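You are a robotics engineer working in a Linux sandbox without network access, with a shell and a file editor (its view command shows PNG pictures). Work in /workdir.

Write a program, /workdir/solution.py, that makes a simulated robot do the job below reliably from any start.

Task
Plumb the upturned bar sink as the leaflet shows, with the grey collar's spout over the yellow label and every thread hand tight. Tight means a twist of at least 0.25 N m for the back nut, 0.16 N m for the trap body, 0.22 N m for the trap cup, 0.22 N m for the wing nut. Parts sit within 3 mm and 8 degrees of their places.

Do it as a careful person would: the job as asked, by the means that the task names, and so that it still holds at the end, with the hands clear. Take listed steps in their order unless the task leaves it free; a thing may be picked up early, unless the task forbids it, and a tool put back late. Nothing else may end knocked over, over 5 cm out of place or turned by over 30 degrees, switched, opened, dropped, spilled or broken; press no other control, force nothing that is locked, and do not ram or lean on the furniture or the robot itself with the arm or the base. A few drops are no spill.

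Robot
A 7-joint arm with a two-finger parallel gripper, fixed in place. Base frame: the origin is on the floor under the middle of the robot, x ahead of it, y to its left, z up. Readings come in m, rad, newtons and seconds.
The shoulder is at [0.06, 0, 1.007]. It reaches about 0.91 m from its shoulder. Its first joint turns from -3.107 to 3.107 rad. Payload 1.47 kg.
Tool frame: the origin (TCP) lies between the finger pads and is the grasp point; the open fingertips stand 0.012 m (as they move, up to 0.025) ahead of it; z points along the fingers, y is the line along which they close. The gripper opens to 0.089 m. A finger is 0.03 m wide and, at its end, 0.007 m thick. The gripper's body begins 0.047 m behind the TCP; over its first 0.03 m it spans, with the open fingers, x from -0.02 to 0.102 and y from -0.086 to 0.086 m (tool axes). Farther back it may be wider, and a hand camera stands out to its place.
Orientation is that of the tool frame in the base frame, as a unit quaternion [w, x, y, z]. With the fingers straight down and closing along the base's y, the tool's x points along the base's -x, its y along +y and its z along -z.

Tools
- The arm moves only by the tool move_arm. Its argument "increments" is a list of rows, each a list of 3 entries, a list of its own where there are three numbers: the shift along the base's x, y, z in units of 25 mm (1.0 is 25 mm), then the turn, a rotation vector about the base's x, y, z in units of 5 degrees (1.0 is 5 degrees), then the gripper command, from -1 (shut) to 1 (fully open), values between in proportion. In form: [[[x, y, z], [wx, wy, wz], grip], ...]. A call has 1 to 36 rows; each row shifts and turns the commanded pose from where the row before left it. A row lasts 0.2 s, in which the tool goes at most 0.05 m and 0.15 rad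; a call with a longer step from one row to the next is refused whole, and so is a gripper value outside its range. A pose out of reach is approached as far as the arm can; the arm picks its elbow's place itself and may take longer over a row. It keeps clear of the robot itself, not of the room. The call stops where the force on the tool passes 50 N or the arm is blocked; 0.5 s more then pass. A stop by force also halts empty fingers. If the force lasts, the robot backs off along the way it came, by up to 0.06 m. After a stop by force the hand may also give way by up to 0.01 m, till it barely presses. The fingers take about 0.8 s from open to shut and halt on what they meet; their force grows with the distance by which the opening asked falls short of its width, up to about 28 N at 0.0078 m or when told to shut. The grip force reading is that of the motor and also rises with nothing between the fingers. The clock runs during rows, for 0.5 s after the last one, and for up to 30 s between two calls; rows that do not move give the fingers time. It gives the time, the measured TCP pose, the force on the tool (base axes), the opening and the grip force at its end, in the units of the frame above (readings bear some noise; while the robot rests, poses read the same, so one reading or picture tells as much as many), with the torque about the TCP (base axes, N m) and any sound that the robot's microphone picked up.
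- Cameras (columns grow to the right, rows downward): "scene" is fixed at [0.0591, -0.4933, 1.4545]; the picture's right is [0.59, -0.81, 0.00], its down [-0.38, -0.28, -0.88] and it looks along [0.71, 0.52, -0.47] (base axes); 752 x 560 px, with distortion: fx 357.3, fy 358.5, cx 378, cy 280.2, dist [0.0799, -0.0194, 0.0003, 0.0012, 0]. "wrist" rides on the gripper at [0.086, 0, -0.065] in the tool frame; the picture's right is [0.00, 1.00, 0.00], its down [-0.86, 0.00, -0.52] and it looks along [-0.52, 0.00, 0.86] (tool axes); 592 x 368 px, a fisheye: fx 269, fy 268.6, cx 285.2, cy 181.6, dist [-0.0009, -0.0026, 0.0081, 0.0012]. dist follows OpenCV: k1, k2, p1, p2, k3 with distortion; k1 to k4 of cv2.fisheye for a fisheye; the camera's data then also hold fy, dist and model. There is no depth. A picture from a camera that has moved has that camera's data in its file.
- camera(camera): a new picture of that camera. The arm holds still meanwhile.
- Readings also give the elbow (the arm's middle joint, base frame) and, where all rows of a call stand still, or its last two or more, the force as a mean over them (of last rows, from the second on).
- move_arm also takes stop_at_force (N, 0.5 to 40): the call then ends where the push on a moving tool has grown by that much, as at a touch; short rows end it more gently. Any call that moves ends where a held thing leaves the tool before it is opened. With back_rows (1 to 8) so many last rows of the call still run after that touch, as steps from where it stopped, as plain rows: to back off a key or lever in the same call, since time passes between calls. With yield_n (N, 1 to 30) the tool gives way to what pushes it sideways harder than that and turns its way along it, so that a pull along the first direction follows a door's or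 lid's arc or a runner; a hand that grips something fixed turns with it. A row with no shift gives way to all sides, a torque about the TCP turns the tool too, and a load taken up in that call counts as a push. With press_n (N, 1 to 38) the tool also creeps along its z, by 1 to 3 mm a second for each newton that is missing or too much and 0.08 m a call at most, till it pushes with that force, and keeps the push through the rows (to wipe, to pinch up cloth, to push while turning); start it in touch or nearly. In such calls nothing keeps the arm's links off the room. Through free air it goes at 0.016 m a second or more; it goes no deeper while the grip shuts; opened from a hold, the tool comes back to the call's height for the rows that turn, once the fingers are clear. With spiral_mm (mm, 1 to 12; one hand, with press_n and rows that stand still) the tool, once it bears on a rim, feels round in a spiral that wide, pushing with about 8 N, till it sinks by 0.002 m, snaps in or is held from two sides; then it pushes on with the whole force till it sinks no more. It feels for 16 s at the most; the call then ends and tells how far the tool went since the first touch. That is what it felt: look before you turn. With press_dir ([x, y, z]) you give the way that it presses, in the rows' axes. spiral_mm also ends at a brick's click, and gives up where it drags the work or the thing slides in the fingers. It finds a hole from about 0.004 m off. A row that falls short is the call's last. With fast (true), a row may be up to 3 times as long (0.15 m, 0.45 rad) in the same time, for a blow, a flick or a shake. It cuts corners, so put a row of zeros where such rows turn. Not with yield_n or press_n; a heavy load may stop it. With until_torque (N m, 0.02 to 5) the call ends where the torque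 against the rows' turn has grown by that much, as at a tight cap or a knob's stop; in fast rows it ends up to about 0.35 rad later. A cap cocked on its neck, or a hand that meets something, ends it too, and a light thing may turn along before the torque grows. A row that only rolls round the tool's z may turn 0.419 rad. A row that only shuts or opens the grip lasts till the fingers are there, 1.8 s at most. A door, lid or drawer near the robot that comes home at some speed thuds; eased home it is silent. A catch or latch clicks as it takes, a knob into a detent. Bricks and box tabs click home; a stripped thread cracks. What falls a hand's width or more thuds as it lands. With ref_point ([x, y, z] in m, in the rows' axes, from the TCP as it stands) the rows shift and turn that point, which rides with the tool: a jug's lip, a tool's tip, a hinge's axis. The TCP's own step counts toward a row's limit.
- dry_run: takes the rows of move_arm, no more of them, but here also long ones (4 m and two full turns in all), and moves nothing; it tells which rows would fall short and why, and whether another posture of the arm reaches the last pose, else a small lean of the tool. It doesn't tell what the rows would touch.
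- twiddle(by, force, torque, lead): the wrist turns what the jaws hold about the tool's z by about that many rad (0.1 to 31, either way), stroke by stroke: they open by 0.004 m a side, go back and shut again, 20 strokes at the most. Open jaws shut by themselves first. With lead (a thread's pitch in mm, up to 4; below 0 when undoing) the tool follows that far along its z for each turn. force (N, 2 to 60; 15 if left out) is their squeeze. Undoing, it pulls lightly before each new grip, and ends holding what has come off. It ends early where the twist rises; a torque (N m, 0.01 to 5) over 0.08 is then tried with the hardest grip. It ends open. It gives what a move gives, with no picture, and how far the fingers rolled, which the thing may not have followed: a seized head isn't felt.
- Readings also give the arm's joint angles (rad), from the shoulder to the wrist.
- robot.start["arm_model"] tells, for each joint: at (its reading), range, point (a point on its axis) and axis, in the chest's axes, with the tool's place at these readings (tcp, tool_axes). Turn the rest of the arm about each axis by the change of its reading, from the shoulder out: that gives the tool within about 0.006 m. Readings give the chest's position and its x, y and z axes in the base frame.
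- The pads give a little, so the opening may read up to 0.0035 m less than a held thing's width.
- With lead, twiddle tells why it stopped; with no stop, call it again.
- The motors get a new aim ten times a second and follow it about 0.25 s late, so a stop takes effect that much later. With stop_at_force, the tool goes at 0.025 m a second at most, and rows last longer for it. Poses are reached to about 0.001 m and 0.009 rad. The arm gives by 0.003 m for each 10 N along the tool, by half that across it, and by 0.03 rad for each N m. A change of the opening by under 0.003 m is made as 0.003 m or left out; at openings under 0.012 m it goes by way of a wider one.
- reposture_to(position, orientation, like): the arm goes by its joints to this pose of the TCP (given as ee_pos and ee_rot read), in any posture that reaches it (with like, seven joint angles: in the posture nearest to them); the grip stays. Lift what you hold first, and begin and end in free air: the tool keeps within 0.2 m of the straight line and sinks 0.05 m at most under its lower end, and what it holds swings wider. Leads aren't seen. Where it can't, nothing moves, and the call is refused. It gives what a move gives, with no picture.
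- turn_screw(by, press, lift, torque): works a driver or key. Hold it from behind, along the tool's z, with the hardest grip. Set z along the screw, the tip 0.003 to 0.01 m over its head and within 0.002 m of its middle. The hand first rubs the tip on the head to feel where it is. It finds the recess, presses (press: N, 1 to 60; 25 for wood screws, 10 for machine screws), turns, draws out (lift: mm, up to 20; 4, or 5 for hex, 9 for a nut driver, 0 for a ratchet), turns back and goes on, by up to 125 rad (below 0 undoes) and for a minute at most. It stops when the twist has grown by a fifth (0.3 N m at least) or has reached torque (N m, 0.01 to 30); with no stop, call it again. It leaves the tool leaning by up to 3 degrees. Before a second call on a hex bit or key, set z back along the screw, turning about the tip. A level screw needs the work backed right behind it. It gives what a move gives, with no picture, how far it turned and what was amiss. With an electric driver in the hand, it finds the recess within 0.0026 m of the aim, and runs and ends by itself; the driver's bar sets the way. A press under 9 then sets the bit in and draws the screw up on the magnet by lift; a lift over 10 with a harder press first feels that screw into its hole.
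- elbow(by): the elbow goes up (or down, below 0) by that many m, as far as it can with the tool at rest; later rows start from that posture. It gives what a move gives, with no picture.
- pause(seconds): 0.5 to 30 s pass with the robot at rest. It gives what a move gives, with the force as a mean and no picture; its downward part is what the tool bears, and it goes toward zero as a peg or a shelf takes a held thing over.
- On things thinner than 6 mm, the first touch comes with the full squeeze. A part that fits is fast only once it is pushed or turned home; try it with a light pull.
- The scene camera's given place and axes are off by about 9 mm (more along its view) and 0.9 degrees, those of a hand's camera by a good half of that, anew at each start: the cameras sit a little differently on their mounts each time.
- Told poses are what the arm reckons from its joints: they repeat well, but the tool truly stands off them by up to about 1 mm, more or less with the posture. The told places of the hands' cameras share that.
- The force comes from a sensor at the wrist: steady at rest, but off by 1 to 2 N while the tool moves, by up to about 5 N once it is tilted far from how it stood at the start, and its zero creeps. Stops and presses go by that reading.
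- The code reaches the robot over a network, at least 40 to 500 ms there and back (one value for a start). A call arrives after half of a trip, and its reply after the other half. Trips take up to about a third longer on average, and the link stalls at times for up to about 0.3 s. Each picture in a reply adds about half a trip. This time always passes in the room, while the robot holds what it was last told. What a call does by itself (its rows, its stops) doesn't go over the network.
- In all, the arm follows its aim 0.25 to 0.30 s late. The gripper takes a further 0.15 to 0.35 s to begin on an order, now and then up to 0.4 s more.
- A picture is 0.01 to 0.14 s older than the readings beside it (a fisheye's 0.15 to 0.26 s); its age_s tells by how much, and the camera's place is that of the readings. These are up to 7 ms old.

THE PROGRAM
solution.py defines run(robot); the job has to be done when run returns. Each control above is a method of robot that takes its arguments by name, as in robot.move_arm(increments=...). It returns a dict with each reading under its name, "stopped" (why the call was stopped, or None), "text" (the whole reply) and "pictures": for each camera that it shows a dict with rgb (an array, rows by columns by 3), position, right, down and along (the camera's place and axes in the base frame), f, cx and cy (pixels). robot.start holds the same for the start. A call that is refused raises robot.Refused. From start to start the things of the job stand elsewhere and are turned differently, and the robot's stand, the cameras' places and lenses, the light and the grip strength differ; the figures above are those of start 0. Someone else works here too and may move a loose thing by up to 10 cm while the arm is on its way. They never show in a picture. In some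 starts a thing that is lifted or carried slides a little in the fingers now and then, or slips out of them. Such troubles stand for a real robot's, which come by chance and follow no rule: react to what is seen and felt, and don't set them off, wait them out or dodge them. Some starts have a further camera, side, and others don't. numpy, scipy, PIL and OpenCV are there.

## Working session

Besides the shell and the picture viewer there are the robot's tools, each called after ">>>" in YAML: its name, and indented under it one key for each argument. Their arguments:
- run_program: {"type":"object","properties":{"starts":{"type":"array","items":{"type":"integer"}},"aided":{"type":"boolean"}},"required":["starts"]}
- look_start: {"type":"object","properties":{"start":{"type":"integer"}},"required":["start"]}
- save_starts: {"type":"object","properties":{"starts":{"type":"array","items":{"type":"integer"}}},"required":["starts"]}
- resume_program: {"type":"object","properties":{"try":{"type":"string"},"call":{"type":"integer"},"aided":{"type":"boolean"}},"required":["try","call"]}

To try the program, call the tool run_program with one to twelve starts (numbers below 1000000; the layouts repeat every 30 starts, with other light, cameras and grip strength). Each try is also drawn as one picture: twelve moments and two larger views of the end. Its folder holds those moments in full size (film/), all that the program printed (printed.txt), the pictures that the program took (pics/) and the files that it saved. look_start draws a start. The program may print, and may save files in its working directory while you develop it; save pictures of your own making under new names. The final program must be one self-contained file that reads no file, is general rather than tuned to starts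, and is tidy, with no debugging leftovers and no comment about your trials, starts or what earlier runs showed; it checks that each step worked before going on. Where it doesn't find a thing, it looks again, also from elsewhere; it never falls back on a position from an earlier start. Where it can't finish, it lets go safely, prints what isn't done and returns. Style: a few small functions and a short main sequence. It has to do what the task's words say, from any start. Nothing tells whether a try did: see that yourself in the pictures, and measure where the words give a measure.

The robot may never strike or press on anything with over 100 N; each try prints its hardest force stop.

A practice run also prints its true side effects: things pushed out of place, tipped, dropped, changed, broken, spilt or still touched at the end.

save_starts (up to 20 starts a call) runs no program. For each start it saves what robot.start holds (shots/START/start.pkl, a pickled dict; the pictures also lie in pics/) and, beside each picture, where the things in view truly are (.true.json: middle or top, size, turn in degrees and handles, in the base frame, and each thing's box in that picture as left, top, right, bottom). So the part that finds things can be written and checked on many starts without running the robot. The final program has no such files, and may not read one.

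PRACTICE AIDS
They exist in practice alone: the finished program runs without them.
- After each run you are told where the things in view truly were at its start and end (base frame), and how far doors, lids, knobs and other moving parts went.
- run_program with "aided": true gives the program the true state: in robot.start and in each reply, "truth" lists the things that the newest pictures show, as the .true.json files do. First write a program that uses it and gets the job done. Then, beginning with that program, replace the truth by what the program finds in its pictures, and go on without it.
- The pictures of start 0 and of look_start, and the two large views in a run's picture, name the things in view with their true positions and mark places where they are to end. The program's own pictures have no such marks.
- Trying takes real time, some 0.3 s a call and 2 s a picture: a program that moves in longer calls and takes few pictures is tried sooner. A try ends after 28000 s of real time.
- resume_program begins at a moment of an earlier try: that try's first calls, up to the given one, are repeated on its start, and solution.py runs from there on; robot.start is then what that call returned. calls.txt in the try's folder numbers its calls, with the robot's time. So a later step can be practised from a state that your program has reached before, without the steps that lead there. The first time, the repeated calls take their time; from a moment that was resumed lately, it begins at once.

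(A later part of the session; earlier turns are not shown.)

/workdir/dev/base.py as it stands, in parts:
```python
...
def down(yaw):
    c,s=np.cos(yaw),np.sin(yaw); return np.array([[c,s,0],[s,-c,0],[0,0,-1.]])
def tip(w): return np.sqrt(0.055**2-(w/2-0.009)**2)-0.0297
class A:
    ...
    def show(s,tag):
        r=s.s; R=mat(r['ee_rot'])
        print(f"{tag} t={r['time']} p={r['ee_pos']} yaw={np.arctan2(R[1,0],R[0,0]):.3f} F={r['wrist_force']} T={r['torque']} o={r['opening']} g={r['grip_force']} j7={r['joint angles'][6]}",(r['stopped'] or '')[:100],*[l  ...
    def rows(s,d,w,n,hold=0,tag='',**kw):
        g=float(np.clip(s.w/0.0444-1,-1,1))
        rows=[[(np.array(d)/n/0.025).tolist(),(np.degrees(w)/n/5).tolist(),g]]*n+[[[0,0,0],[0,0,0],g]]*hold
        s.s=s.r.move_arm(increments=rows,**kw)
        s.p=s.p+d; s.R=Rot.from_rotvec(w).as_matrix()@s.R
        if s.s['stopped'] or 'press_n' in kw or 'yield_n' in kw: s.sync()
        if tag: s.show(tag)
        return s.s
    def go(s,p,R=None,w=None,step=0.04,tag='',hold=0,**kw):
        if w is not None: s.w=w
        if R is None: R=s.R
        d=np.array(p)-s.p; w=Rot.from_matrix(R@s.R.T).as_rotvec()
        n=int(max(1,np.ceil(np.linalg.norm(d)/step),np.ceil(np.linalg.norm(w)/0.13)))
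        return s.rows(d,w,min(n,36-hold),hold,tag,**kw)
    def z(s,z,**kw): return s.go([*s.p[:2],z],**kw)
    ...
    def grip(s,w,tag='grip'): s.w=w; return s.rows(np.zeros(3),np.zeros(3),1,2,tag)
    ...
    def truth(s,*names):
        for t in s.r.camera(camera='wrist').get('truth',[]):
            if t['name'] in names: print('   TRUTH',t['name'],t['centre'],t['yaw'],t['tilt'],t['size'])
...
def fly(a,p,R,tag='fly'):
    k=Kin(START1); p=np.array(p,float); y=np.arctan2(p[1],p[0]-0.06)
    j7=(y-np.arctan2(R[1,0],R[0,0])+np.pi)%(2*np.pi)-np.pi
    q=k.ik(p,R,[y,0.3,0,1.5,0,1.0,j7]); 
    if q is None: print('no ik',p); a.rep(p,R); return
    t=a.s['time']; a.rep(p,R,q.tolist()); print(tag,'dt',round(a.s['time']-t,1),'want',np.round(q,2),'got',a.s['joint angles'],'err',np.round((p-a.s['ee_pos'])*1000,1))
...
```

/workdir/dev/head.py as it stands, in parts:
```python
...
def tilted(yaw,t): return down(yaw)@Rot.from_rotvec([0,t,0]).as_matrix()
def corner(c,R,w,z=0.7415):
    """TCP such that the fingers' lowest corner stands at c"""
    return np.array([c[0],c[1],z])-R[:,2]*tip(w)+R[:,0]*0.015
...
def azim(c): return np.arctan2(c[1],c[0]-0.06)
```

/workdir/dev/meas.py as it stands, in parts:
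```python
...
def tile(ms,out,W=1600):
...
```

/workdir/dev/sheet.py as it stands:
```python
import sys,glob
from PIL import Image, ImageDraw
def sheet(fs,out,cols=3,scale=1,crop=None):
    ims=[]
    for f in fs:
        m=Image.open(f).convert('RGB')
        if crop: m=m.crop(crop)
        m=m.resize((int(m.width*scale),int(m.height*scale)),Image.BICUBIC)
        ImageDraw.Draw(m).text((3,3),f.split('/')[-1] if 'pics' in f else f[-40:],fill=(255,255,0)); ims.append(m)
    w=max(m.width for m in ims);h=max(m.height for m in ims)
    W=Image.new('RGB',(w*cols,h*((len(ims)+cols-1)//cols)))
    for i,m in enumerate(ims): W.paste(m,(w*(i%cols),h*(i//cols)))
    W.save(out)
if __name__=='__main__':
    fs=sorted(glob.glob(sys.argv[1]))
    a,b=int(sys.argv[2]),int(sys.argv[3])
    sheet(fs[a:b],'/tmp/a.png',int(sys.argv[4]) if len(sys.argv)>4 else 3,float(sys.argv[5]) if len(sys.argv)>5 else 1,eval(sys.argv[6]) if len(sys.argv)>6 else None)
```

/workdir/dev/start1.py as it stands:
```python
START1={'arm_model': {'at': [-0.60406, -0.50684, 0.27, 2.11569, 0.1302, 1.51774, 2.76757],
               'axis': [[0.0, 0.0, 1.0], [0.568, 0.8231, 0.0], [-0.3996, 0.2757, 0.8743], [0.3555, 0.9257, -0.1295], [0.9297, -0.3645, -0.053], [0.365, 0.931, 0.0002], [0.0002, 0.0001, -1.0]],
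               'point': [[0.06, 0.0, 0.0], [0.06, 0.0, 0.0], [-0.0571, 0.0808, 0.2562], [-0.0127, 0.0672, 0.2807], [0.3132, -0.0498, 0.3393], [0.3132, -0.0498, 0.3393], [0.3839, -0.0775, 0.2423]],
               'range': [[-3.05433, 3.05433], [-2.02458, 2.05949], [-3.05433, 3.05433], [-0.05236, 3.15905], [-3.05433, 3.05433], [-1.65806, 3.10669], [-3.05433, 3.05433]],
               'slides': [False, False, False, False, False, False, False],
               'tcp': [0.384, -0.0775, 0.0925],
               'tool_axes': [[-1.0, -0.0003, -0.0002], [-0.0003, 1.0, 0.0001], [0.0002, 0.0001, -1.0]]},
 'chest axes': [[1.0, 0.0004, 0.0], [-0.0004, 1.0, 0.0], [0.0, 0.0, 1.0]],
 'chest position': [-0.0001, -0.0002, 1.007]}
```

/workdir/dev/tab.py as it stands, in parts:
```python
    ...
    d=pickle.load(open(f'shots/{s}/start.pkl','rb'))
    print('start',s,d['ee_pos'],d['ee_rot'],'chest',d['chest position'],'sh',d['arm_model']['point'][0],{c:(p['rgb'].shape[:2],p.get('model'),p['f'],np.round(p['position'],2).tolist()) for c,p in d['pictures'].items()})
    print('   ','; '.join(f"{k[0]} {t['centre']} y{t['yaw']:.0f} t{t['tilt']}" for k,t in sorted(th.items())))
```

View /tmp/a.png

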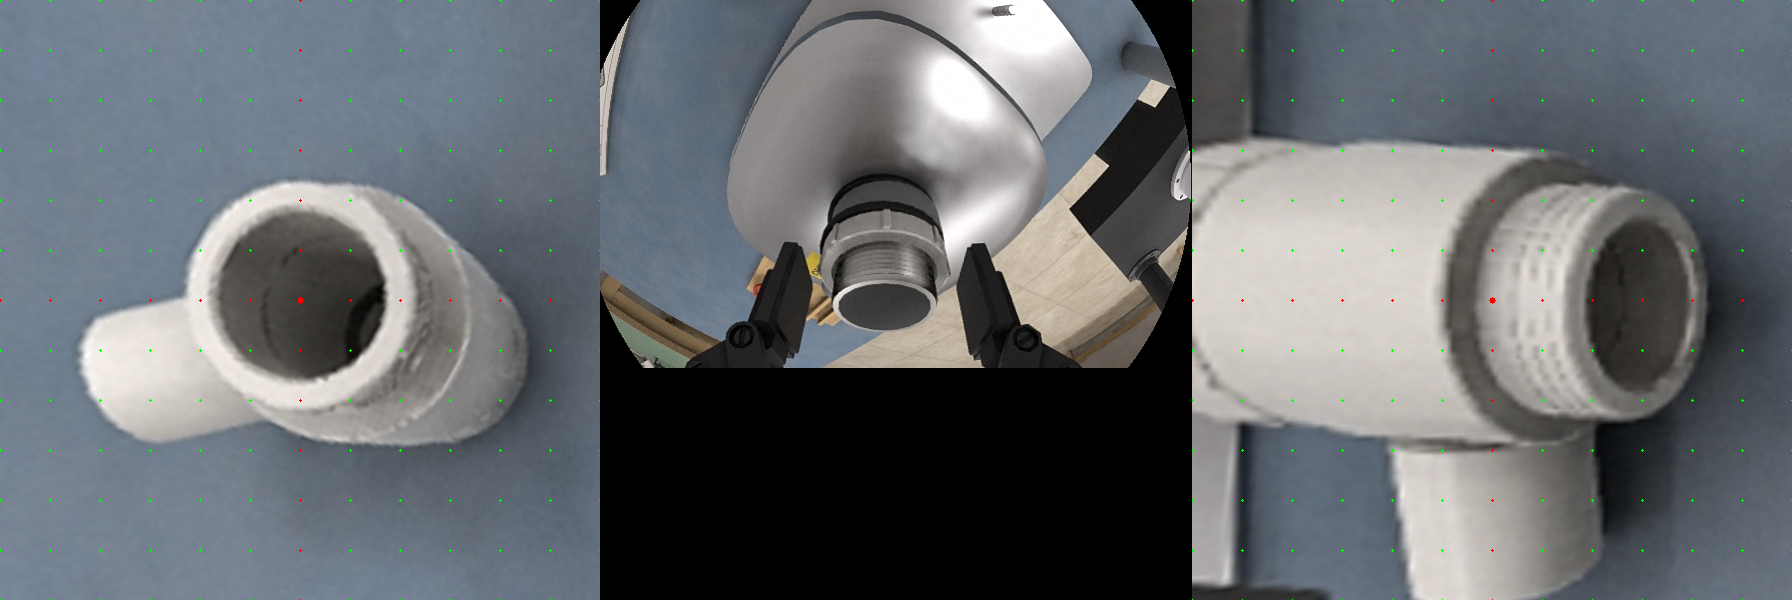

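```bash
cd /workdir; cat > dev/vis.py <<'E'
import cv2
from scipy.optimize import least_squares
class View:
    def __init__(self, pic, mount):
        self.pic = pic
        self.rgb = cv2.GaussianBlur(np.asarray(pic["rgb"], np.float32), (0, 0), 0.6)
        self.remount(mount)
    def remount(self, mount):
        told = Rot.from_matrix(np.array([self.pic[k] for k in ("right", "down", "along")]).T)
        self.pos = np.array(self.pic["position"]) + told.apply(mount[:3])
        self.axes = (told * Rot.from_rotvec(mount[3:])).as_matrix()
    def project(self, X):
        c, pic = (X - self.pos) @ self.axes, self.pic
        r = np.hypot(c[..., 0], c[..., 1]) + 1e-9
        t = np.arctan2(r, c[..., 2])
        s = t * np.polyval([*pic["dist"][::-1], 1.0], t * t) / r
        return pic["f"] * s * c[..., 0] + pic["cx"], pic["fy"] * s * c[..., 1] + pic["cy"]
    def sample(self, X):
        u, v = self.project(X)
        return cv2.remap(self.rgb, u.astype(np.float32), v.astype(np.float32), cv2.INTER_LINEAR, borderValue=(np.nan,) * 3)
def ring_points(centre, circles, n=72):
    a = np.linspace(0, 2 * np.pi, n, endpoint=False)
    out = np.c_[np.cos(a), np.sin(a), 0 * a]
    return np.vstack([np.r_[centre[:2], z] + r * out for r, z in circles]), np.tile(out, (len(circles), 1))
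def edges(view, P, N, reach):
    s = np.arange(-reach, reach + 1e-6, 0.0001)
    h = 0.8 * np.linalg.norm(P.mean(0) - view.pos) / view.pic["f"]
    X = P[:, None] + N[:, None] * s[:, None]
    G = np.nan_to_num(np.linalg.norm(view.sample(X + h * N[:, None]) - view.sample(X - h * N[:, None]), axis=-1))
    i = G.argmax(1)
    return s[i], (i > 0) & (i < len(s) - 1) & (G.max(1) > 10)
def fit(view, centre, circles, reaches=(0.003, 0.002, 0.0012, 0.0012), free=False):
    c = np.array(centre[:2], float); circles = list(circles)
    for reach in reaches:
        P, N = ring_points(c, circles)
        d, ok = edges(view, P, N, reach)
        A = N[:, :2]
        if free: A = np.c_[A, np.repeat(np.eye(len(circles)), 72, 0)]
        x = least_squares(lambda x: (A @ x - d * 1000)[ok], np.zeros(A.shape[1]), loss="cauchy", f_scale=0.3).x / 1000
        c += x[:2]
        if free: circles = [(r + e, z) for (r, z), e in zip(circles, x[2:])]
    q = np.mean(ok & (np.abs(A @ x - d) < 0.0005))
    print('   fit', np.round(c, 4), 'D', [round(2000 * r, 1) for r, z in circles], 'q', round(q, 2))
    return c
D1=np.array([0.0003,-0.0067,0.0002,-0.007,-0.0055,-0.006])
def see(a): return View(a.pic()['pictures']['wrist'],D1)
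E
cat dev/kin.py dev/start1.py dev/base.py dev/vis.py > dev/head.py; cat dev/head.py > solution.py; cat >> solution.py <<'E'
def run(robot):
    a=A(robot,w=0.062)
    tail=np.array([0.4715,0.274]); S=np.array([0.5003,-0.261])
    S=fit(see(a),S,[(0.0228,0.814),(0.0167,0.814)],free=True)
    a.go([*S,0.86]); a.z(0.801+tip(0.046),step=0.005,stop_at_force=4,tag='at'); a.grip(0.035); a.z(1.02,tag='up')
    fly(a,[*tail,1.02],down(2.0)); a.z(1.005,hold=2); v=see(a); tail=fit(v,tail,[(0.021,0.896),(0.018,0.896)],free=True)
    fit(v,a.s['ee_pos'],[(0.0228,a.s['ee_pos'][2]-tip(0.046)+0.013),(0.0167,a.s['ee_pos'][2]-tip(0.046)+0.013)],free=True)
    a.go([*tail,0.99]); a.z(0.955,step=0.002,stop_at_force=4,tag='down'); a.truth('trap body')
    a.rows(O,O,3,0,'press',press_n=4); a.truth('trap body')
    for i in range(5):
        a.rows(O,-Z*0.6,3,0,'turn',press_n=4)
    a.truth('trap body','bar sink')
E
```

```text
(no output)
```

>>> resume_program:
  try: "022_start1"
  call: 156
  aided: true

```text
start 1: the program ran to its end; ended at 313 s after 19 calls; force stops 0; side effects: trap body is still touched; picture: runs/023_start1/film.png
truly, at the start (base frame, m): bar sink middle [0.474, 0.238, 0.818], turned -89.0 degrees; black gasket middle [0.402, 0.537, 0.758], turned -91.0 degrees; overflow collar middle [0.52, 0.653, 0.749], turned -38.0 degrees; black gasket middle [0.4, 0.461, 0.758], turned -91.0 degrees; dip tube middle [0.329, 0.042, 0.777], turned -28.0 degrees; red seal middle [0.478, 0.535, 0.758], turned -91.0 degrees; blue washer middle [0.476, 0.459, 0.758], turned -91.0 degrees; clamp disc middle [0.608, -0.094, 0.744], turned -147.0 degrees; back nut middle [0.41, 0.627, 0.746], turned -99.0 degrees; trap body middle [0.653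, 0.155, 0.765], turned -93.0 degrees; trap cup middle [0.782, 0.008, 0.768], turned 150.0 degrees; wing nut middle [0.479, -0.048, 0.75], turned 82.0 degrees
truly, at the end (base frame, m): bar sink middle [0.471, 0.238, 0.818], turned -92.0 degrees; black gasket middle [0.473, 0.273, 0.842], turned -137.0 degrees; overflow collar middle [0.471, 0.286, 0.854], turned -91.0 degrees; black gasket middle [0.473, 0.273, 0.865], turned 178.0 degrees; dip tube middle [0.329, 0.042, 0.777], turned -28.0 degrees; red seal middle [0.478, 0.535, 0.758], turned -91.0 degrees; blue washer middle [0.476, 0.459, 0.758], turned -91.0 degrees; clamp disc middle [0.608, -0.094, 0.744], turned -147.0 degrees; back nut middle [0.472, 0.273, 0.874], turned -13.0 degrees; trap body middle [0.457, 0.276, 0.925], turned 77.0 degrees; trap cup middle [0.782, 0.008, 0.768], turned 150.0 degrees; wing nut middle [0.479, -0.048, 0.75], turned 82.0 degrees; seal rest middle [0.439, 0.498, 0.748], turned -91.0 degrees; waste leaflet middle [0.858, 0.294, 0.873], turned -95.0 degrees
   fit [ 0.5011 -0.2613] D [np.float64(45.0), np.float64(33.6)] q 0.96
at t=292.5 p=[0.5012, -0.261, 0.8241] yaw=-0.516 F=[0.0, 0.4, -0.1] T=[-0.07, 0.0, 0.01] o=0.062 g=0.1 j7=-0.016 
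grip t=294.5 p=[0.5011, -0.261, 0.8242] yaw=-0.516 F=[-0.2, 0.1, 0.0] T=[-0.06, -0.04, 0.01] o=0.044 g=23.4 j7=-0.016  mean force: [-0.01, 0.22, 0.03]
up t=296.2 p=[0.5011, -0.2608, 1.0188] yaw=-0.516 F=[0.2, 0.4, -1.3] T=[-0.07, 0.01, 0.01] o=0.044 g=23.6 j7=-0.017 
fly dt 2.5 want [ 0.59  0.06  0.    1.82  0.    1.26 -1.41] got [0.464, 0.056, 0.129, 1.822, -0.009, 1.265, -1.405] err [ 0.2 -0.2 -0.3]
   fit [0.4723 0.2717] D [np.float64(44.1), np.float64(34.7)] q 0.22
   fit [0.4713 0.2734] D [np.float64(45.4), np.float64(33.7)] q 0.74
down t=304.1 p=[0.4718, 0.2726, 0.9738] yaw=2.001 F=[0.2, 1.0, -1.7] T=[-0.1, -0.01, 0.04] o=0.0436 g=22.5 j7=-1.405 stopped in row 10: the force on the tool changed by as much as was asked; the commanded pose now lie
   TRUTH trap body [0.486, 0.267, 0.926] -111.0 0 [0.057, 0.089, 0.074]
press t=305.7 p=[0.4719, 0.2726, 0.9738] yaw=2.001 F=[-3.6, 0.4, 5.8] T=[-0.18, 0.16, 0.01] o=0.0436 g=23.0 j7=-1.405  mean force: [-2.93, 0.58, 3.74]
   TRUTH trap body [0.487, 0.267, 0.926] -111.0 0 [0.057, 0.089, 0.074]
turn t=307.3 p=[0.4719, 0.2726, 0.9736] yaw=1.402 F=[-2.6, 0.3, 2.2] T=[-0.07, 0.03, 0.04] o=0.0436 g=22.7 j7=-0.81 
turn t=308.7 p=[0.4718, 0.2725, 0.9733] yaw=0.803 F=[-2.7, 1.0, 2.3] T=[-0.08, 0.06, 0.04] o=0.0436 g=22.8 j7=-0.215 
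turn t=310.1 p=[0.4718, 0.2728, 0.9731] yaw=0.202 F=[-3.1, 0.4, 3.9] T=[-0.13, 0.1, 0.04] o=0.0436 g=23.0 j7=0.386 
turn t=311.4 p=[0.4718, 0.2728, 0.9729] yaw=-0.394 F=[-3.5, 0.5, 4.0] T=[-0.07, 0.08, 0.04] o=0.0436 g=22.7 j7=0.979 
turn t=312.8 p=[0.4718, 0.2729, 0.9727] yaw=-0.999 F=[-2.7, 0.6, 2.6] T=[-0.08, 0.07, 0.04] o=0.0436 g=22.4 j7=1.587 
   TRUTH bar sink [0.471, 0.238, 0.818] -92.0 0 [0.3, 0.23, 0.156]
   TRUTH trap body [0.457, 0.276, 0.925] 77.0 0 [0.057, 0.089, 0.074]
```

```bash
cd /workdir; head -8 runs/023_start1/printed.txt | cut -c1-200; tail -1 runs/023_start1/calls.txt; python3 dev/sheet.py 'runs/023_start1/pics/*wrist.png' -4 400 2 1
```

```text
   fit [ 0.5011 -0.2613] D [np.float64(45.0), np.float64(33.6)] q 0.96
at t=292.5 p=[0.5012, -0.261, 0.8241] yaw=-0.516 F=[0.0, 0.4, -0.1] T=[-0.07, 0.0, 0.01] o=0.062 g=0.1 j7=-0.016 
grip t=294.5 p=[0.5011, -0.261, 0.8242] yaw=-0.516 F=[-0.2, 0.1, 0.0] T=[-0.06, -0.04, 0.01] o=0.044 g=23.4 j7=-0.016  mean force: [-0.01, 0.22, 0.03]
up t=296.2 p=[0.5011, -0.2608, 1.0188] yaw=-0.516 F=[0.2, 0.4, -1.3] T=[-0.07, 0.01, 0.01] o=0.044 g=23.6 j7=-0.017 
fly dt 2.5 want [ 0.59  0.06  0.    1.82  0.    1.26 -1.41] got [0.464, 0.056, 0.129, 1.822, -0.009, 1.265, -1.405] err [ 0.2 -0.2 -0.3]
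   fit [0.4723 0.2717] D [np.float64(44.1), np.float64(34.7)] q 0.22
   fit [0.4713 0.2734] D [np.float64(45.4), np.float64(33.7)] q 0.74
down t=304.1 p=[0.4718, 0.2726, 0.9738] yaw=2.001 F=[0.2, 1.0, -1.7] T=[-0.1, -0.01, 0.04] o=0.0436 g=22.5 j7=-1.405 stopped in row 10: the force on the tool changed by as much as was asked; the comma
175 313.0 s camera
```

View /tmp/a.png

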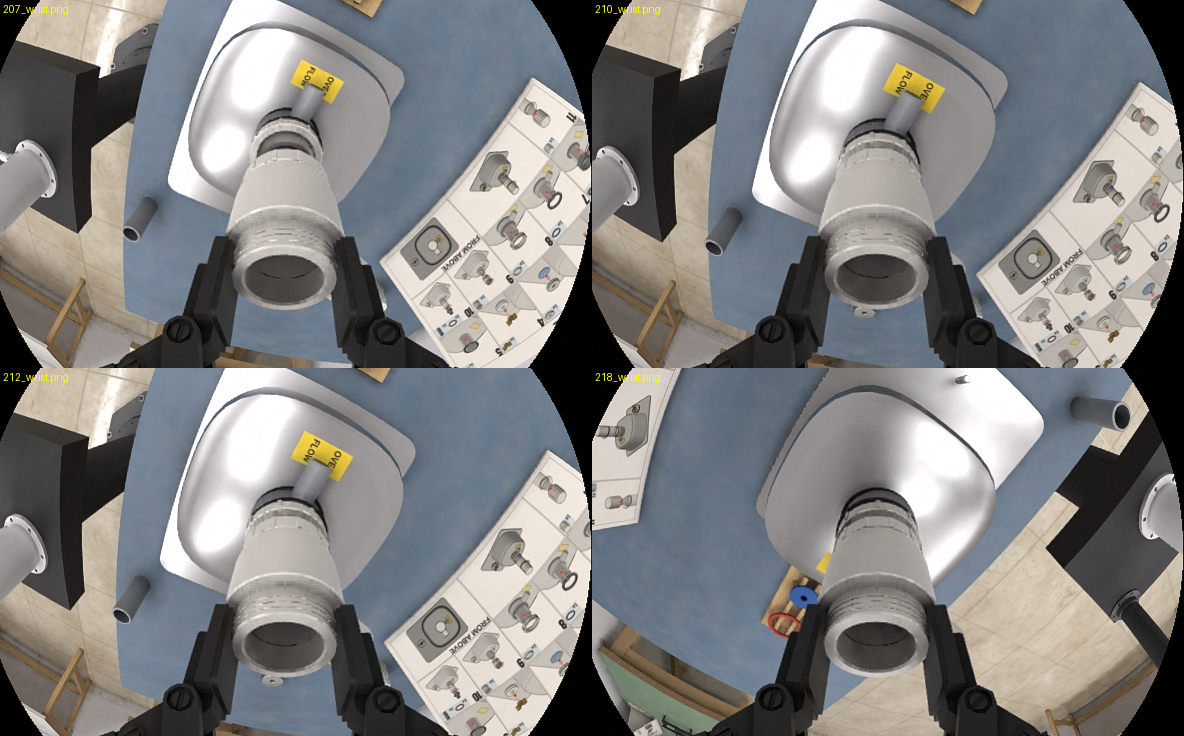

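```bash
cd /workdir; cat >> dev/base.py <<'E'
def strokes(a,wopen,wshut,target,step=0.4,n=5,press=None):
    tot=0
    for k in range(n):
        a.grip(wopen,''); t0=a.s['torque'][2]; j=a.s['joint angles'][6]+2.7
        g=a.w/0.0444-1; m=int(np.ceil(j/0.4))
        a.s=a.r.move_arm(increments=[[[0,0,0],[0,0,np.degrees(j)/m/5],g]]*m); a.R=Rot.from_rotvec(Z*j).as_matrix()@a.R
        a.grip(wshut,''); out=[]
        while a.s['joint angles'][6]<2.5:
            T=a.s['torque'][2]; st=step if T<0.07 else 0.1
            a.s=a.r.move_arm(increments=[[[0,0,-st*0.0025/6.28/0.025],[0,0,-np.degrees(st)/5],a.w/0.0444-1]]); tot+=st
            a.R=Rot.from_rotvec(-Z*st).as_matrix()@a.R; a.p[2]-=st*0.0025/6.28
            out.append(f"{tot:.1f}:{a.s['torque'][2]}")
            if a.s['torque'][2]>=target: break
        print(t0,' '.join(out)); a.show('stroke')
        if a.s['torque'][2]>=target: return
E
cat dev/kin.py dev/start1.py dev/base.py dev/vis.py > dev/head.py; cat dev/head.py > solution.py; cat >> solution.py <<'E'
def run(robot):
    a=A(robot,w=0.035)
    strokes(a,0.056,0.035,0.27)
    a.grip(0.06); a.z(1.02,hold=2); a.truth('trap body','bar sink','overflow collar')
    v=see(a)
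    for z in (0.954,0.956,0.958,0.96): fit(v,a.p,[(0.0226,z),(0.0168,z)],free=True)
E
```

```text
(no output)
```

>>> resume_program:
  try: "023_start1"
  call: 175
  aided: true

```text
start 1: the program ran to its end; ended at 387 s after 57 calls; force stops 0; side effects: none; picture: runs/024_start1/film.png
truly, at the start (base frame, m): bar sink middle [0.474, 0.238, 0.818], turned -89.0 degrees; black gasket middle [0.402, 0.537, 0.758], turned -91.0 degrees; overflow collar middle [0.52, 0.653, 0.749], turned -38.0 degrees; black gasket middle [0.4, 0.461, 0.758], turned -91.0 degrees; dip tube middle [0.329, 0.042, 0.777], turned -28.0 degrees; red seal middle [0.478, 0.535, 0.758], turned -91.0 degrees; blue washer middle [0.476, 0.459, 0.758], turned -91.0 degrees; clamp disc middle [0.608, -0.094, 0.744], turned -147.0 degrees; back nut middle [0.41, 0.627, 0.746], turned -99.0 degrees; trap body middle [0.653, 0.155, 0.765], turned -93.0 degrees; trap cup middle [0.782, 0.008, 0.768], turned 150.0 degrees; wing nut middle [0.479, -0.048, 0.75], turned 82.0 degrees
truly, at the end (base frame, m): bar sink middle [0.471, 0.237, 0.818], turned -92.0 degrees; black gasket middle [0.473, 0.273, 0.842], turned -137.0 degrees; overflow collar middle [0.472, 0.286, 0.854], turned -91.0 degrees; black gasket middle [0.473, 0.272, 0.865], turned 178.0 degrees; dip tube middle [0.329, 0.042, 0.777], turned -28.0 degrees; red seal middle [0.478, 0.535, 0.758], turned -91.0 degrees; blue washer middle [0.476, 0.459, 0.758], turned -91.0 degrees; clamp disc middle [0.608, -0.094, 0.744], turned -147.0 degrees; back nut middle [0.472, 0.272, 0.874], turned -12.0 degrees; trap body middle [0.487, 0.266, 0.919], turned -112.0 degrees; trap cup middle [0.782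, 0.008, 0.768], turned 150.0 degrees; wing nut middle [0.479, -0.048, 0.75], turned 82.0 degrees; seal rest middle [0.439, 0.498, 0.748], turned -91.0 degrees; waste leaflet middle [0.858, 0.294, 0.873], turned -95.0 degrees
0.01 0.4:0.04 0.8:0.04 1.2:0.04 1.6:0.04 2.0:0.03 2.4:0.04 2.8:0.03 3.2:0.04 3.6:0.04 4.0:0.05 4.4:0.04 4.8:0.04 5.2:0.03
stroke t=332.6 p=[0.4722, 0.2731, 0.9688] yaw=-1.915 F=[-1.2, 2.3, 2.4] T=[0.0, 0.01, 0.03] o=0.0444 g=24.1 j7=2.503 
0.0 5.6:0.04 6.0:0.04 6.4:0.04 6.8:0.04 7.2:0.03 7.6:0.04 8.0:0.04 8.4:0.04 8.8:0.05 9.2:0.04 9.6:0.03 10.0:0.04 10.4:0.04
stroke t=351.9 p=[0.4721, 0.2724, 0.9664] yaw=-1.922 F=[-1.7, 2.8, 2.2] T=[-0.06, 0.01, 0.04] o=0.044 g=24.4 j7=2.512 
0.01 10.8:0.04 11.2:0.04 11.6:0.04 12.0:0.05 12.4:0.04 12.8:0.04 13.2:0.05 13.6:0.04 14.0:0.05 14.4:0.03 14.8:0.05 15.2:0.04 15.6:0.18 15.7:0.23
stroke t=373.6 p=[0.4725, 0.2725, 0.9646] yaw=-2.010 F=[-1.1, 0.8, 3.8] T=[-0.13, 0.05, 0.23] o=0.0436 g=27.1 j7=2.599 
0.01 16.1:0.6
stroke t=382.4 p=[0.4725, 0.2718, 0.9642] yaw=2.907 F=[-0.4, 0.0, 2.8] T=[-0.08, -0.01, 0.6] o=0.0444 g=24.9 j7=-2.297 
grip t=384.6 p=[0.4725, 0.2719, 0.9643] yaw=2.907 F=[-0.1, 0.6, -0.2] T=[-0.09, -0.02, 0.01] o=0.0604 g=0.1 j7=-2.297  mean force: [0.06, 0.4, -0.24]
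   TRUTH bar sink [0.471, 0.237, 0.818] -92.0 0 [0.3, 0.23, 0.156]
   TRUTH overflow collar [0.472, 0.286, 0.854] -91.0 0 [0.084, 0.056, 0.018]
   TRUTH trap body [0.487, 0.266, 0.919] -112.0 0 [0.057, 0.089, 0.074]
   fit [0.4737 0.2711] D [np.float64(46.3), np.float64(34.4)] q 0.92
   fit [0.4722 0.2715] D [np.float64(45.5), np.float64(33.8)] q 0.92
   fit [0.4707 0.2719] D [np.float64(44.7), np.float64(33.3)] q 0.93
   fit [0.4692 0.2723] D [np.float64(44.0), np.float64(32.7)] q 0.94
```

```bash
cd /workdir; tail -1 runs/024_start1/calls.txt; cat dev/head.py > solution.py; cat >> solution.py <<'E'
def run(robot):
    a=A(robot,w=0.06)
    neck=np.array([0.4722,0.2715]); g=np.array([0.4775,0.5357]); top=0.956
    fly(a,[0.46,0.5,1.0],down(1.555)); a.go([*g,0.84],w=0.068,hold=2); g=fit(see(a),g,[(0.029,0.76),(0.0235,0.76)],free=True)
    a.go([*g,0.80]); a.z(0.7525+tip(0.04),step=0.01); a.grip(0.038); a.pic()
    a.go([0.46,0.5,1.02],step=0.03,tag='up'); a.truth('red seal')
    fly(a,[*neck,1.02],down(0.6)); a.z(1.0,step=0.02,hold=2); a.truth('red seal')
    a.z(top-0.003+tip(0.038),step=0.003,tag='down'); a.truth('red seal')
    for w in (0.044,0.05,0.054,0.058,0.064):
        a.go([*neck,top-0.003+tip(w)],w=w,hold=2,tag='open'); a.truth('red seal')
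    a.z(0.99,step=0.02); a.go([*neck,0.99],w=0.052,hold=2)
    a.z(0.94+tip(0.052)-0.004,step=0.003,stop_at_force=30,hold=2,tag='push'); a.z(1.02); a.truth('red seal')
    t=np.array([0.3285,0.0424])
    fly(a,[*t,1.02],down(azim(t))); a.z(0.89,hold=2); t=fit(see(a),t,[(0.016,0.815),(0.013,0.815)],free=True)
    a.go([*t,0.86],w=0.046); a.z(0.795+tip(0.032),step=0.01,stop_at_force=4); a.grip(0.022); a.z(1.07,tag='up'); a.truth('dip tube')
    R=down(0.6); fly(a,[*(neck-0.05*R[:2,0]),1.07],R); a.z(1.06,hold=2); neck=fit(see(a),neck,[(0.0226,top),(0.0168,top)],free=True)
    a.go([*neck,1.05]); a.z(1.04,hold=2); a.pic(); a.z(0.99,step=0.003,stop_at_force=3,tag='in'); a.truth('dip tube')
E
```

```text
232 386.6 s camera
```

>>> resume_program:
  try: "024_start1"
  call: 232
  aided: true

```text
start 1: the program ran to its end; ended at 446 s after 45 calls; force stops 0; side effects: trap tube is still touched; picture: runs/025_start1/film.png
truly, at the start (base frame, m): bar sink middle [0.474, 0.238, 0.818], turned -89.0 degrees; black gasket middle [0.402, 0.537, 0.758], turned -91.0 degrees; overflow collar middle [0.52, 0.653, 0.749], turned -38.0 degrees; black gasket middle [0.4, 0.461, 0.758], turned -91.0 degrees; dip tube middle [0.329, 0.042, 0.777], turned -28.0 degrees; red seal middle [0.478, 0.535, 0.758], turned -91.0 degrees; blue washer middle [0.476, 0.459, 0.758], turned -91.0 degrees; clamp disc middle [0.608, -0.094, 0.744], turned -147.0 degrees; back nut middle [0.41, 0.627, 0.746], turned -99.0 degrees; trap body middle [0.653, 0.155, 0.765], turned -93.0 degrees; trap cup middle [0.782, 0.008, 0.768], turned 150.0 degrees; wing nut middle [0.479, -0.048, 0.75], turned 82.0 degrees
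truly, at the end (base frame, m): bar sink middle [0.471, 0.237, 0.818], turned -92.0 degrees; black gasket middle [0.473, 0.273, 0.842], turned -137.0 degrees; overflow collar middle [0.472, 0.285, 0.854], turned -91.0 degrees; black gasket middle [0.473, 0.272, 0.865], turned 178.0 degrees; dip tube middle [0.473, 0.273, 0.993], turned -3.0 degrees; red seal middle [0.472, 0.272, 0.942], turned -149.0 degrees; blue washer middle [0.476, 0.459, 0.758], turned -91.0 degrees; clamp disc middle [0.608, -0.094, 0.744], turned -147.0 degrees; back nut middle [0.472, 0.272, 0.874], turned -12.0 degrees; trap body middle [0.487, 0.266, 0.919], turned -112.0 degrees; trap cup middle [0.782, 0.008, 0.768], turned 150.0 degrees; wing nut middle [0.479, -0.048, 0.75], turned 82.0 degrees; seal rest middle [0.439, 0.498, 0.748], turned -91.0 degrees; waste leaflet middle [0.858, 0.294, 0.873], turned -95.0 degrees
9807] yaw=0.601 F=[-2.2, -0.8, 4.8] T=[-0.1, 0.05, -0.02] o=0.0388 g=1.9 j7=-0.019 
   TRUTH red seal [0.473, 0.272, 0.958] -146.0 0 [0.058, 0.058, 0.004]
open t=408.6 p=[0.4723, 0.2718, 0.9782] yaw=0.601 F=[0.3, 1.1, 1.9] T=[-0.06, 0.0, 0.0] o=0.0448 g=1.9 j7=-0.019  mean force: [0.46, 0.87, 1.9]
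   TRUTH red seal [0.473, 0.272, 0.958] -146.0 0 [0.058, 0.058, 0.004]
open t=410.4 p=[0.4722, 0.2718, 0.9763] yaw=0.601 F=[0.1, 0.3, -0.4] T=[-0.05, 0.01, 0.0] o=0.05 g=0.4 j7=-0.021  mean force: [0.11, 0.53, -0.4]
   TRUTH red seal [0.473, 0.273, 0.959] -146.0 0 [0.058, 0.058, 0.004]
open t=412.2 p=[0.4726, 0.2714, 0.9756] yaw=0.601 F=[-0.3, 0.7, -0.2] T=[-0.05, -0.03, 0.01] o=0.0568 g=4.7 j7=-0.023  mean force: [-0.11, 0.98, -0.34]
   TRUTH red seal [0.473, 0.272, 0.958] -148.0 7 [0.058, 0.058, 0.004]
open t=414.4 p=[0.4727, 0.2712, 0.9748] yaw=0.601 F=[0.2, 0.1, -0.3] T=[-0.01, 0.02, 0.01] o=0.0576 g=0.0 j7=-0.021  mean force: [0.05, 0.36, -0.22]
   TRUTH red seal [0.471, 0.271, 0.942] -149.0 0 [0.058, 0.058, 0.004]
open t=416.1 p=[0.4723, 0.2712, 0.9737] yaw=0.601 F=[-0.1, 0.1, -0.1] T=[-0.03, -0.02, 0.0] o=0.0636 g=0.1 j7=-0.021  mean force: [0.06, 0.33, -0.23]
   TRUTH red seal [0.471, 0.271, 0.942] -149.0 0 [0.058, 0.058, 0.004]
push t=422.4 p=[0.4733, 0.2718, 0.9662] yaw=0.601 F=[-3.2, -1.5, 11.4] T=[-0.09, 0.09, 0.01] o=0.0528 g=2.8 j7=-0.023  mean force: [-3.57, -1.92, 11.61]
   TRUTH red seal [0.472, 0.272, 0.942] -149.0 0 [0.058, 0.058, 0.004]
fly dt 2.1 want [ 0.16 -0.73  0.    2.5  -0.    1.36  0.  ] got [0.15, -0.73, 0.003, 2.505, 0.005, 1.363, -0.002] err [ 0.3 -0.2 -0.1]
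   fit [0.3284 0.0427] D [np.float64(31.7), np.float64(25.5)] q 0.92
grip t=433.5 p=[0.3283, 0.0425, 0.8205] yaw=0.156 F=[0.3, 0.7, 0.0] T=[-0.09, 0.03, 0.0] o=0.0316 g=25.0 j7=-0.005  mean force: [0.12, 0.36, -0.12]
up t=435.7 p=[0.328, 0.0426, 1.0701] yaw=0.156 F=[0.2, 0.3, -0.7] T=[-0.06, 0.02, 0.0] o=0.0316 g=25.1 j7=-0.005 
   TRUTH dip tube [0.329, 0.043, 1.027] -29.0 0 [0.032, 0.032, 0.075]
fly dt 2.7 want [ 0.58 -0.12  0.    1.88  0.    1.38 -0.02] got [0.539, -0.12, 0.038, 1.876, 0.005, 1.389, -0.026] err [0.3 0.8 0. ]
   fit [0.4718 0.2727] D [np.float64(45.5), np.float64(33.7)] q 0.96
in t=445.2 p=[0.4722, 0.2724, 1.0361] yaw=0.603 F=[-0.5, -0.2, -0.2] T=[-0.06, -0.01, 0.01] o=0.0316 g=24.6 j7=-0.016 stopped in row 4: the force on the tool changed by as much as was asked; the commanded pose now lies
   TRUTH dip tube [0.473, 0.273, 0.993] -3.0 0 [0.032, 0.032, 0.075]
```

```bash
cd /workdir; head -6 runs/025_start1/printed.txt | cut -c1-200; tail -1 runs/025_start1/calls.txt; python3 dev/sheet.py 'runs/025_start1/pics/*wrist.png' -16 600 4 0.9 '(100,60,480,368)'
```

```text
fly dt 2.9 want [ 0.9   0.63  0.    1.07  0.    1.45 -0.66] got [0.869, 0.634, 0.045, 1.059, -0.026, 1.45, -0.648] err [-0.3 -0.3 -0.5]
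   fit [0.4771 0.5349] D [np.float64(57.9), np.float64(47.1)] q 0.86
grip t=396.4 p=[0.4774, 0.5347, 0.7768] yaw=1.557 F=[0.3, 0.5, 0.4] T=[-0.05, 0.01, 0.01] o=0.038 g=1.4 j7=-0.641  mean force: [0.16, 0.31, 0.39]
up t=399.5 p=[0.4604, 0.4992, 1.0199] yaw=1.557 F=[0.0, 0.4, -0.6] T=[-0.07, 0.0, 0.01] o=0.038 g=1.6 j7=-0.649 
   TRUTH red seal [0.46, 0.5, 1.001] -91.0 0 [0.058, 0.058, 0.004]
fly dt 2.3 want [ 0.58  0.05  0.    1.83  0.    1.26 -0.02] got [0.611, 0.054, -0.03, 1.824, 0.003, 1.267, -0.019] err [0.2 0.3 0.1]
277 445.5 s camera
```

View /tmp/a.png

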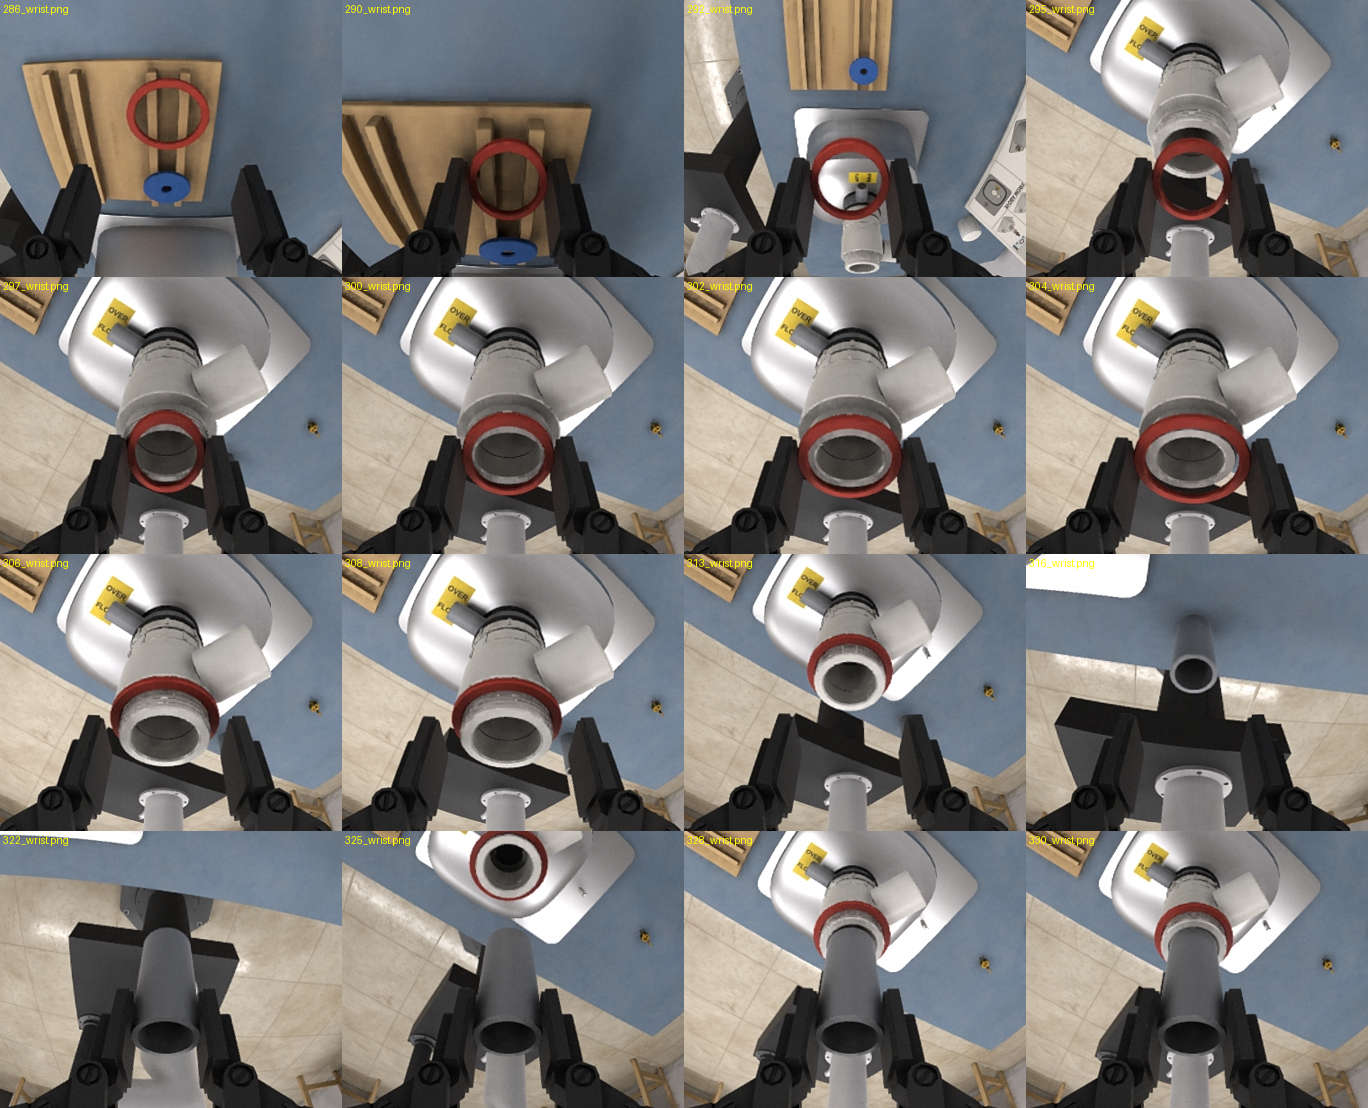

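```bash
cd /workdir; cat dev/head.py > solution.py; cat >> solution.py <<'E'
def run(robot):
    a=A(robot,w=0.022)
    a.rows(O,O,3,0,'spiral',press_n=8,spiral_mm=3); a.truth('dip tube','bar sink')
    a.z(0.98,step=0.003,stop_at_force=6,tag='in'); a.truth('dip tube')
    a.z(0.98,step=0.003,stop_at_force=15,tag='in'); a.truth('dip tube','bar sink')
    a.grip(0.046); a.z(1.08); a.truth('dip tube')
    c=np.array([0.782,0.008]); y=azim(c); R=tilted(y,np.radians(15)); p=corner(c-0.004*R[:2,0],R,0.056,0.775)
    fly(a,p+[-0.04,0,0.26],R); a.go(p+[0,0,0.08],w=0.072,hold=2); c=fit(see(a),c,[(0.0275,0.797)],free=True); p=corner(c-0.004*R[:2,0],R,0.056,0.775)
    a.go(p,step=0.01,stop_at_force=4,tag='at'); a.grip(0.045); a.go(p+[-0.04,0,0.2]); a.truth('trap cup')
    S=np.array([0.5,-0.249]); R=tilted(azim(S)+1.0,np.radians(15)); p=corner(S-0.004*R[:2,0],R,0.056,0.775)
    fly(a,[*p[:2],1.0],R); a.go(p+[0,0,0.01]); a.go(p-[0,0,0.004],step=0.003,stop_at_force=3,tag='set'); a.grip(0.072); a.z(0.87)
    fly(a,[*S,0.87],down(azim(S))); S=fit(see(a),S,[(0.0275,0.797)],free=True)
    a.go([*S,0.85]); a.z(0.775+tip(0.056),step=0.01); a.grip(0.045); a.z(1.08); a.truth('trap cup')
E
```

```text
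(no output)
```

>>> resume_program:
  try: "025_start1"
  call: 277
  aided: true

```text
start 1: the program ran to its end; ended at 492 s after 28 calls; force stops 0; side effects: trap cup is still touched; picture: runs/026_start1/film.png
truly, at the start (base frame, m): bar sink middle [0.474, 0.238, 0.818], turned -89.0 degrees; black gasket middle [0.402, 0.537, 0.758], turned -91.0 degrees; overflow collar middle [0.52, 0.653, 0.749], turned -38.0 degrees; black gasket middle [0.4, 0.461, 0.758], turned -91.0 degrees; dip tube middle [0.329, 0.042, 0.777], turned -28.0 degrees; red seal middle [0.478, 0.535, 0.758], turned -91.0 degrees; blue washer middle [0.476, 0.459, 0.758], turned -91.0 degrees; clamp disc middle [0.608, -0.094, 0.744], turned -147.0 degrees; back nut middle [0.41, 0.627, 0.746], turned -99.0 degrees; trap body middle [0.653, 0.155, 0.765], turned -93.0 degrees; trap cup middle [0.782, 0.008, 0.768], turned 150.0 degrees; wing nut middle [0.479, -0.048, 0.75], turned 82.0 degrees
truly, at the end (base frame, m): bar sink middle [0.471, 0.237, 0.818], turned -92.0 degrees; black gasket middle [0.473, 0.273, 0.842], turned -137.0 degrees; overflow collar middle [0.472, 0.286, 0.854], turned -91.0 degrees; black gasket middle [0.473, 0.272, 0.865], turned 178.0 degrees; dip tube middle [0.472, 0.272, 0.944], turned -4.0 degrees; red seal middle [0.472, 0.272, 0.942], turned -149.0 degrees; blue washer middle [0.476, 0.459, 0.758], turned -91.0 degrees; clamp disc middle [0.608, -0.094, 0.744], turned -147.0 degrees; back nut middle [0.472, 0.272, 0.874], turned -12.0 degrees; trap body middle [0.487, 0.266, 0.919], turned -112.0 degrees; trap cup middle [0.499, -0.249, 1.052], turned 177.0 degrees; wing nut middle [0.479, -0.048, 0.75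], turned 82.0 degrees
row 3: it sank and bears again, or is held from two sides; the commanded pose is now the  mean force: [-0.74, -0.37, 2.71] the tool went since the first touch: [0.0004, -0.0008, -0.0492]
   TRUTH bar sink [0.471, 0.237, 0.818] -92.0 0 [0.3, 0.23, 0.156]
   TRUTH dip tube [0.473, 0.272, 0.944] -4.0 1 [0.032, 0.032, 0.075]
in t=453.5 p=[0.4725, 0.2718, 0.9869] yaw=0.601 F=[0.2, 0.3, 0.1] T=[-0.07, 0.06, 0.01] o=0.0316 g=25.3 j7=-0.016 stopped in row 3: the force on the tool changed by as much as was asked; the commanded pose now lies
   TRUTH dip tube [0.473, 0.272, 0.944] -4.0 1 [0.032, 0.032, 0.075]
in t=455.1 p=[0.4725, 0.2718, 0.9868] yaw=0.601 F=[-4.2, -2.4, 10.6] T=[-0.17, 0.14, 0.0] o=0.0316 g=25.2 j7=-0.016 
   TRUTH bar sink [0.471, 0.237, 0.818] -92.0 0 [0.3, 0.23, 0.156]
   TRUTH dip tube [0.473, 0.272, 0.944] -4.0 1 [0.032, 0.032, 0.075]
grip t=457.6 p=[0.4724, 0.2718, 0.9869] yaw=0.601 F=[0.2, 0.4, -0.5] T=[-0.06, 0.01, 0.01] o=0.0456 g=0.1 j7=-0.016  mean force: [0.11, 0.4, -0.33]
   TRUTH dip tube [0.472, 0.272, 0.944] -4.0 0 [0.032, 0.032, 0.075]
fly dt 1.9 want [ 0.01  0.57  0.    1.07 -0.    1.24  0.  ] got [0.012, 0.576, -0.003, 1.061, 0.003, 1.244, 0.0] err [-0.   1.   0.4]
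   fit [0.7837 0.0087] D [np.float64(54.9)] q 0.97
at t=467.3 p=[0.7884, 0.0093, 0.7996] yaw=0.010 F=[0.6, 1.0, 0.6] T=[-0.13, 0.1, -0.03] o=0.0716 g=0.2 j7=0.0 
grip t=469.3 p=[0.7884, 0.0091, 0.7999] yaw=0.010 F=[0.7, 1.2, 0.1] T=[-0.17, 0.1, -0.05] o=0.058 g=27.2 j7=0.0  mean force: [0.46, 1.11, 0.14]
   TRUTH trap cup [0.743, 0.009, 0.969] 150.0 0 [0.058, 0.058, 0.057]
fly dt 2.7 want [-0.6   0.01  0.    1.97  0.27  1.04 -1.2 ] got [-0.506, 0.012, -0.094, 1.977, 0.272, 1.042, -1.206] err [ 0.4 -0.3  0.2]
set t=477.9 p=[0.5048, -0.2469, 0.8] yaw=0.483 F=[0.4, 1.0, 0.3] T=[-0.15, 0.09, -0.02] o=0.058 g=28.1 j7=-1.414 stopped in row 5: the force on the tool changed by as much as was asked; the commanded pose now lies
grip t=479.9 p=[0.5049, -0.2469, 0.8001] yaw=0.483 F=[0.3, 1.2, -0.2] T=[-0.16, 0.04, -0.04] o=0.072 g=0.1 j7=-1.414  mean force: [0.42, 1.2, -0.13]
fly dt 2.4 want [-0.51  0.23  0.    2.04  0.    0.86  0.  ] got [-0.471, 0.234, -0.045, 2.044, 0.016, 0.864, -0.01] err [-0.4  0.   0.1]
   fit [ 0.5023 -0.2504] D [np.float64(54.5)] q 0.94
grip t=488.8 p=[0.5024, -0.2506, 0.7972] yaw=-0.516 F=[0.1, 0.6, 0.1] T=[-0.07, -0.01, 0.0] o=0.0576 g=28.1 j7=-0.021  mean force: [0.13, 0.54, -0.09]
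   TRUTH trap cup [0.499, -0.249, 1.052] 177.0 0 [0.058, 0.058, 0.057]
```

```bash
cd /workdir; head -9 runs/026_start1/printed.txt | cut -c1-420; tail -1 runs/026_start1/calls.txt; python3 dev/sheet.py 'runs/026_start1/pics/*wrist.png' -8 600 4 0.9 '(100,0,480,368)'
```

```text
spiral t=451.8 p=[0.4724, 0.2717, 0.9869] yaw=0.601 F=[0.3, 0.4, 0.2] T=[-0.05, 0.02, 0.01] o=0.0316 g=24.5 j7=-0.016 stopped in row 3: it sank and bears again, or is held from two sides; the commanded pose is now the  mean force: [-0.74, -0.37, 2.71] the tool went since the first touch: [0.0004, -0.0008, -0.0492]
   TRUTH bar sink [0.471, 0.237, 0.818] -92.0 0 [0.3, 0.23, 0.156]
   TRUTH dip tube [0.473, 0.272, 0.944] -4.0 1 [0.032, 0.032, 0.075]
in t=453.5 p=[0.4725, 0.2718, 0.9869] yaw=0.601 F=[0.2, 0.3, 0.1] T=[-0.07, 0.06, 0.01] o=0.0316 g=25.3 j7=-0.016 stopped in row 3: the force on the tool changed by as much as was asked; the commanded pose now lies
   TRUTH dip tube [0.473, 0.272, 0.944] -4.0 1 [0.032, 0.032, 0.075]
in t=455.1 p=[0.4725, 0.2718, 0.9868] yaw=0.601 F=[-4.2, -2.4, 10.6] T=[-0.17, 0.14, 0.0] o=0.0316 g=25.2 j7=-0.016 
   TRUTH bar sink [0.471, 0.237, 0.818] -92.0 0 [0.3, 0.23, 0.156]
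   TRUTH dip tube [0.473, 0.272, 0.944] -4.0 1 [0.032, 0.032, 0.075]
grip t=457.6 p=[0.4724, 0.2718, 0.9869] yaw=0.601 F=[0.2, 0.4, -0.5] T=[-0.06, 0.01, 0.01] o=0.0456 g=0.1 j7=-0.016  mean force: [0.11, 0.4, -0.33]
305 491.3 s camera
```

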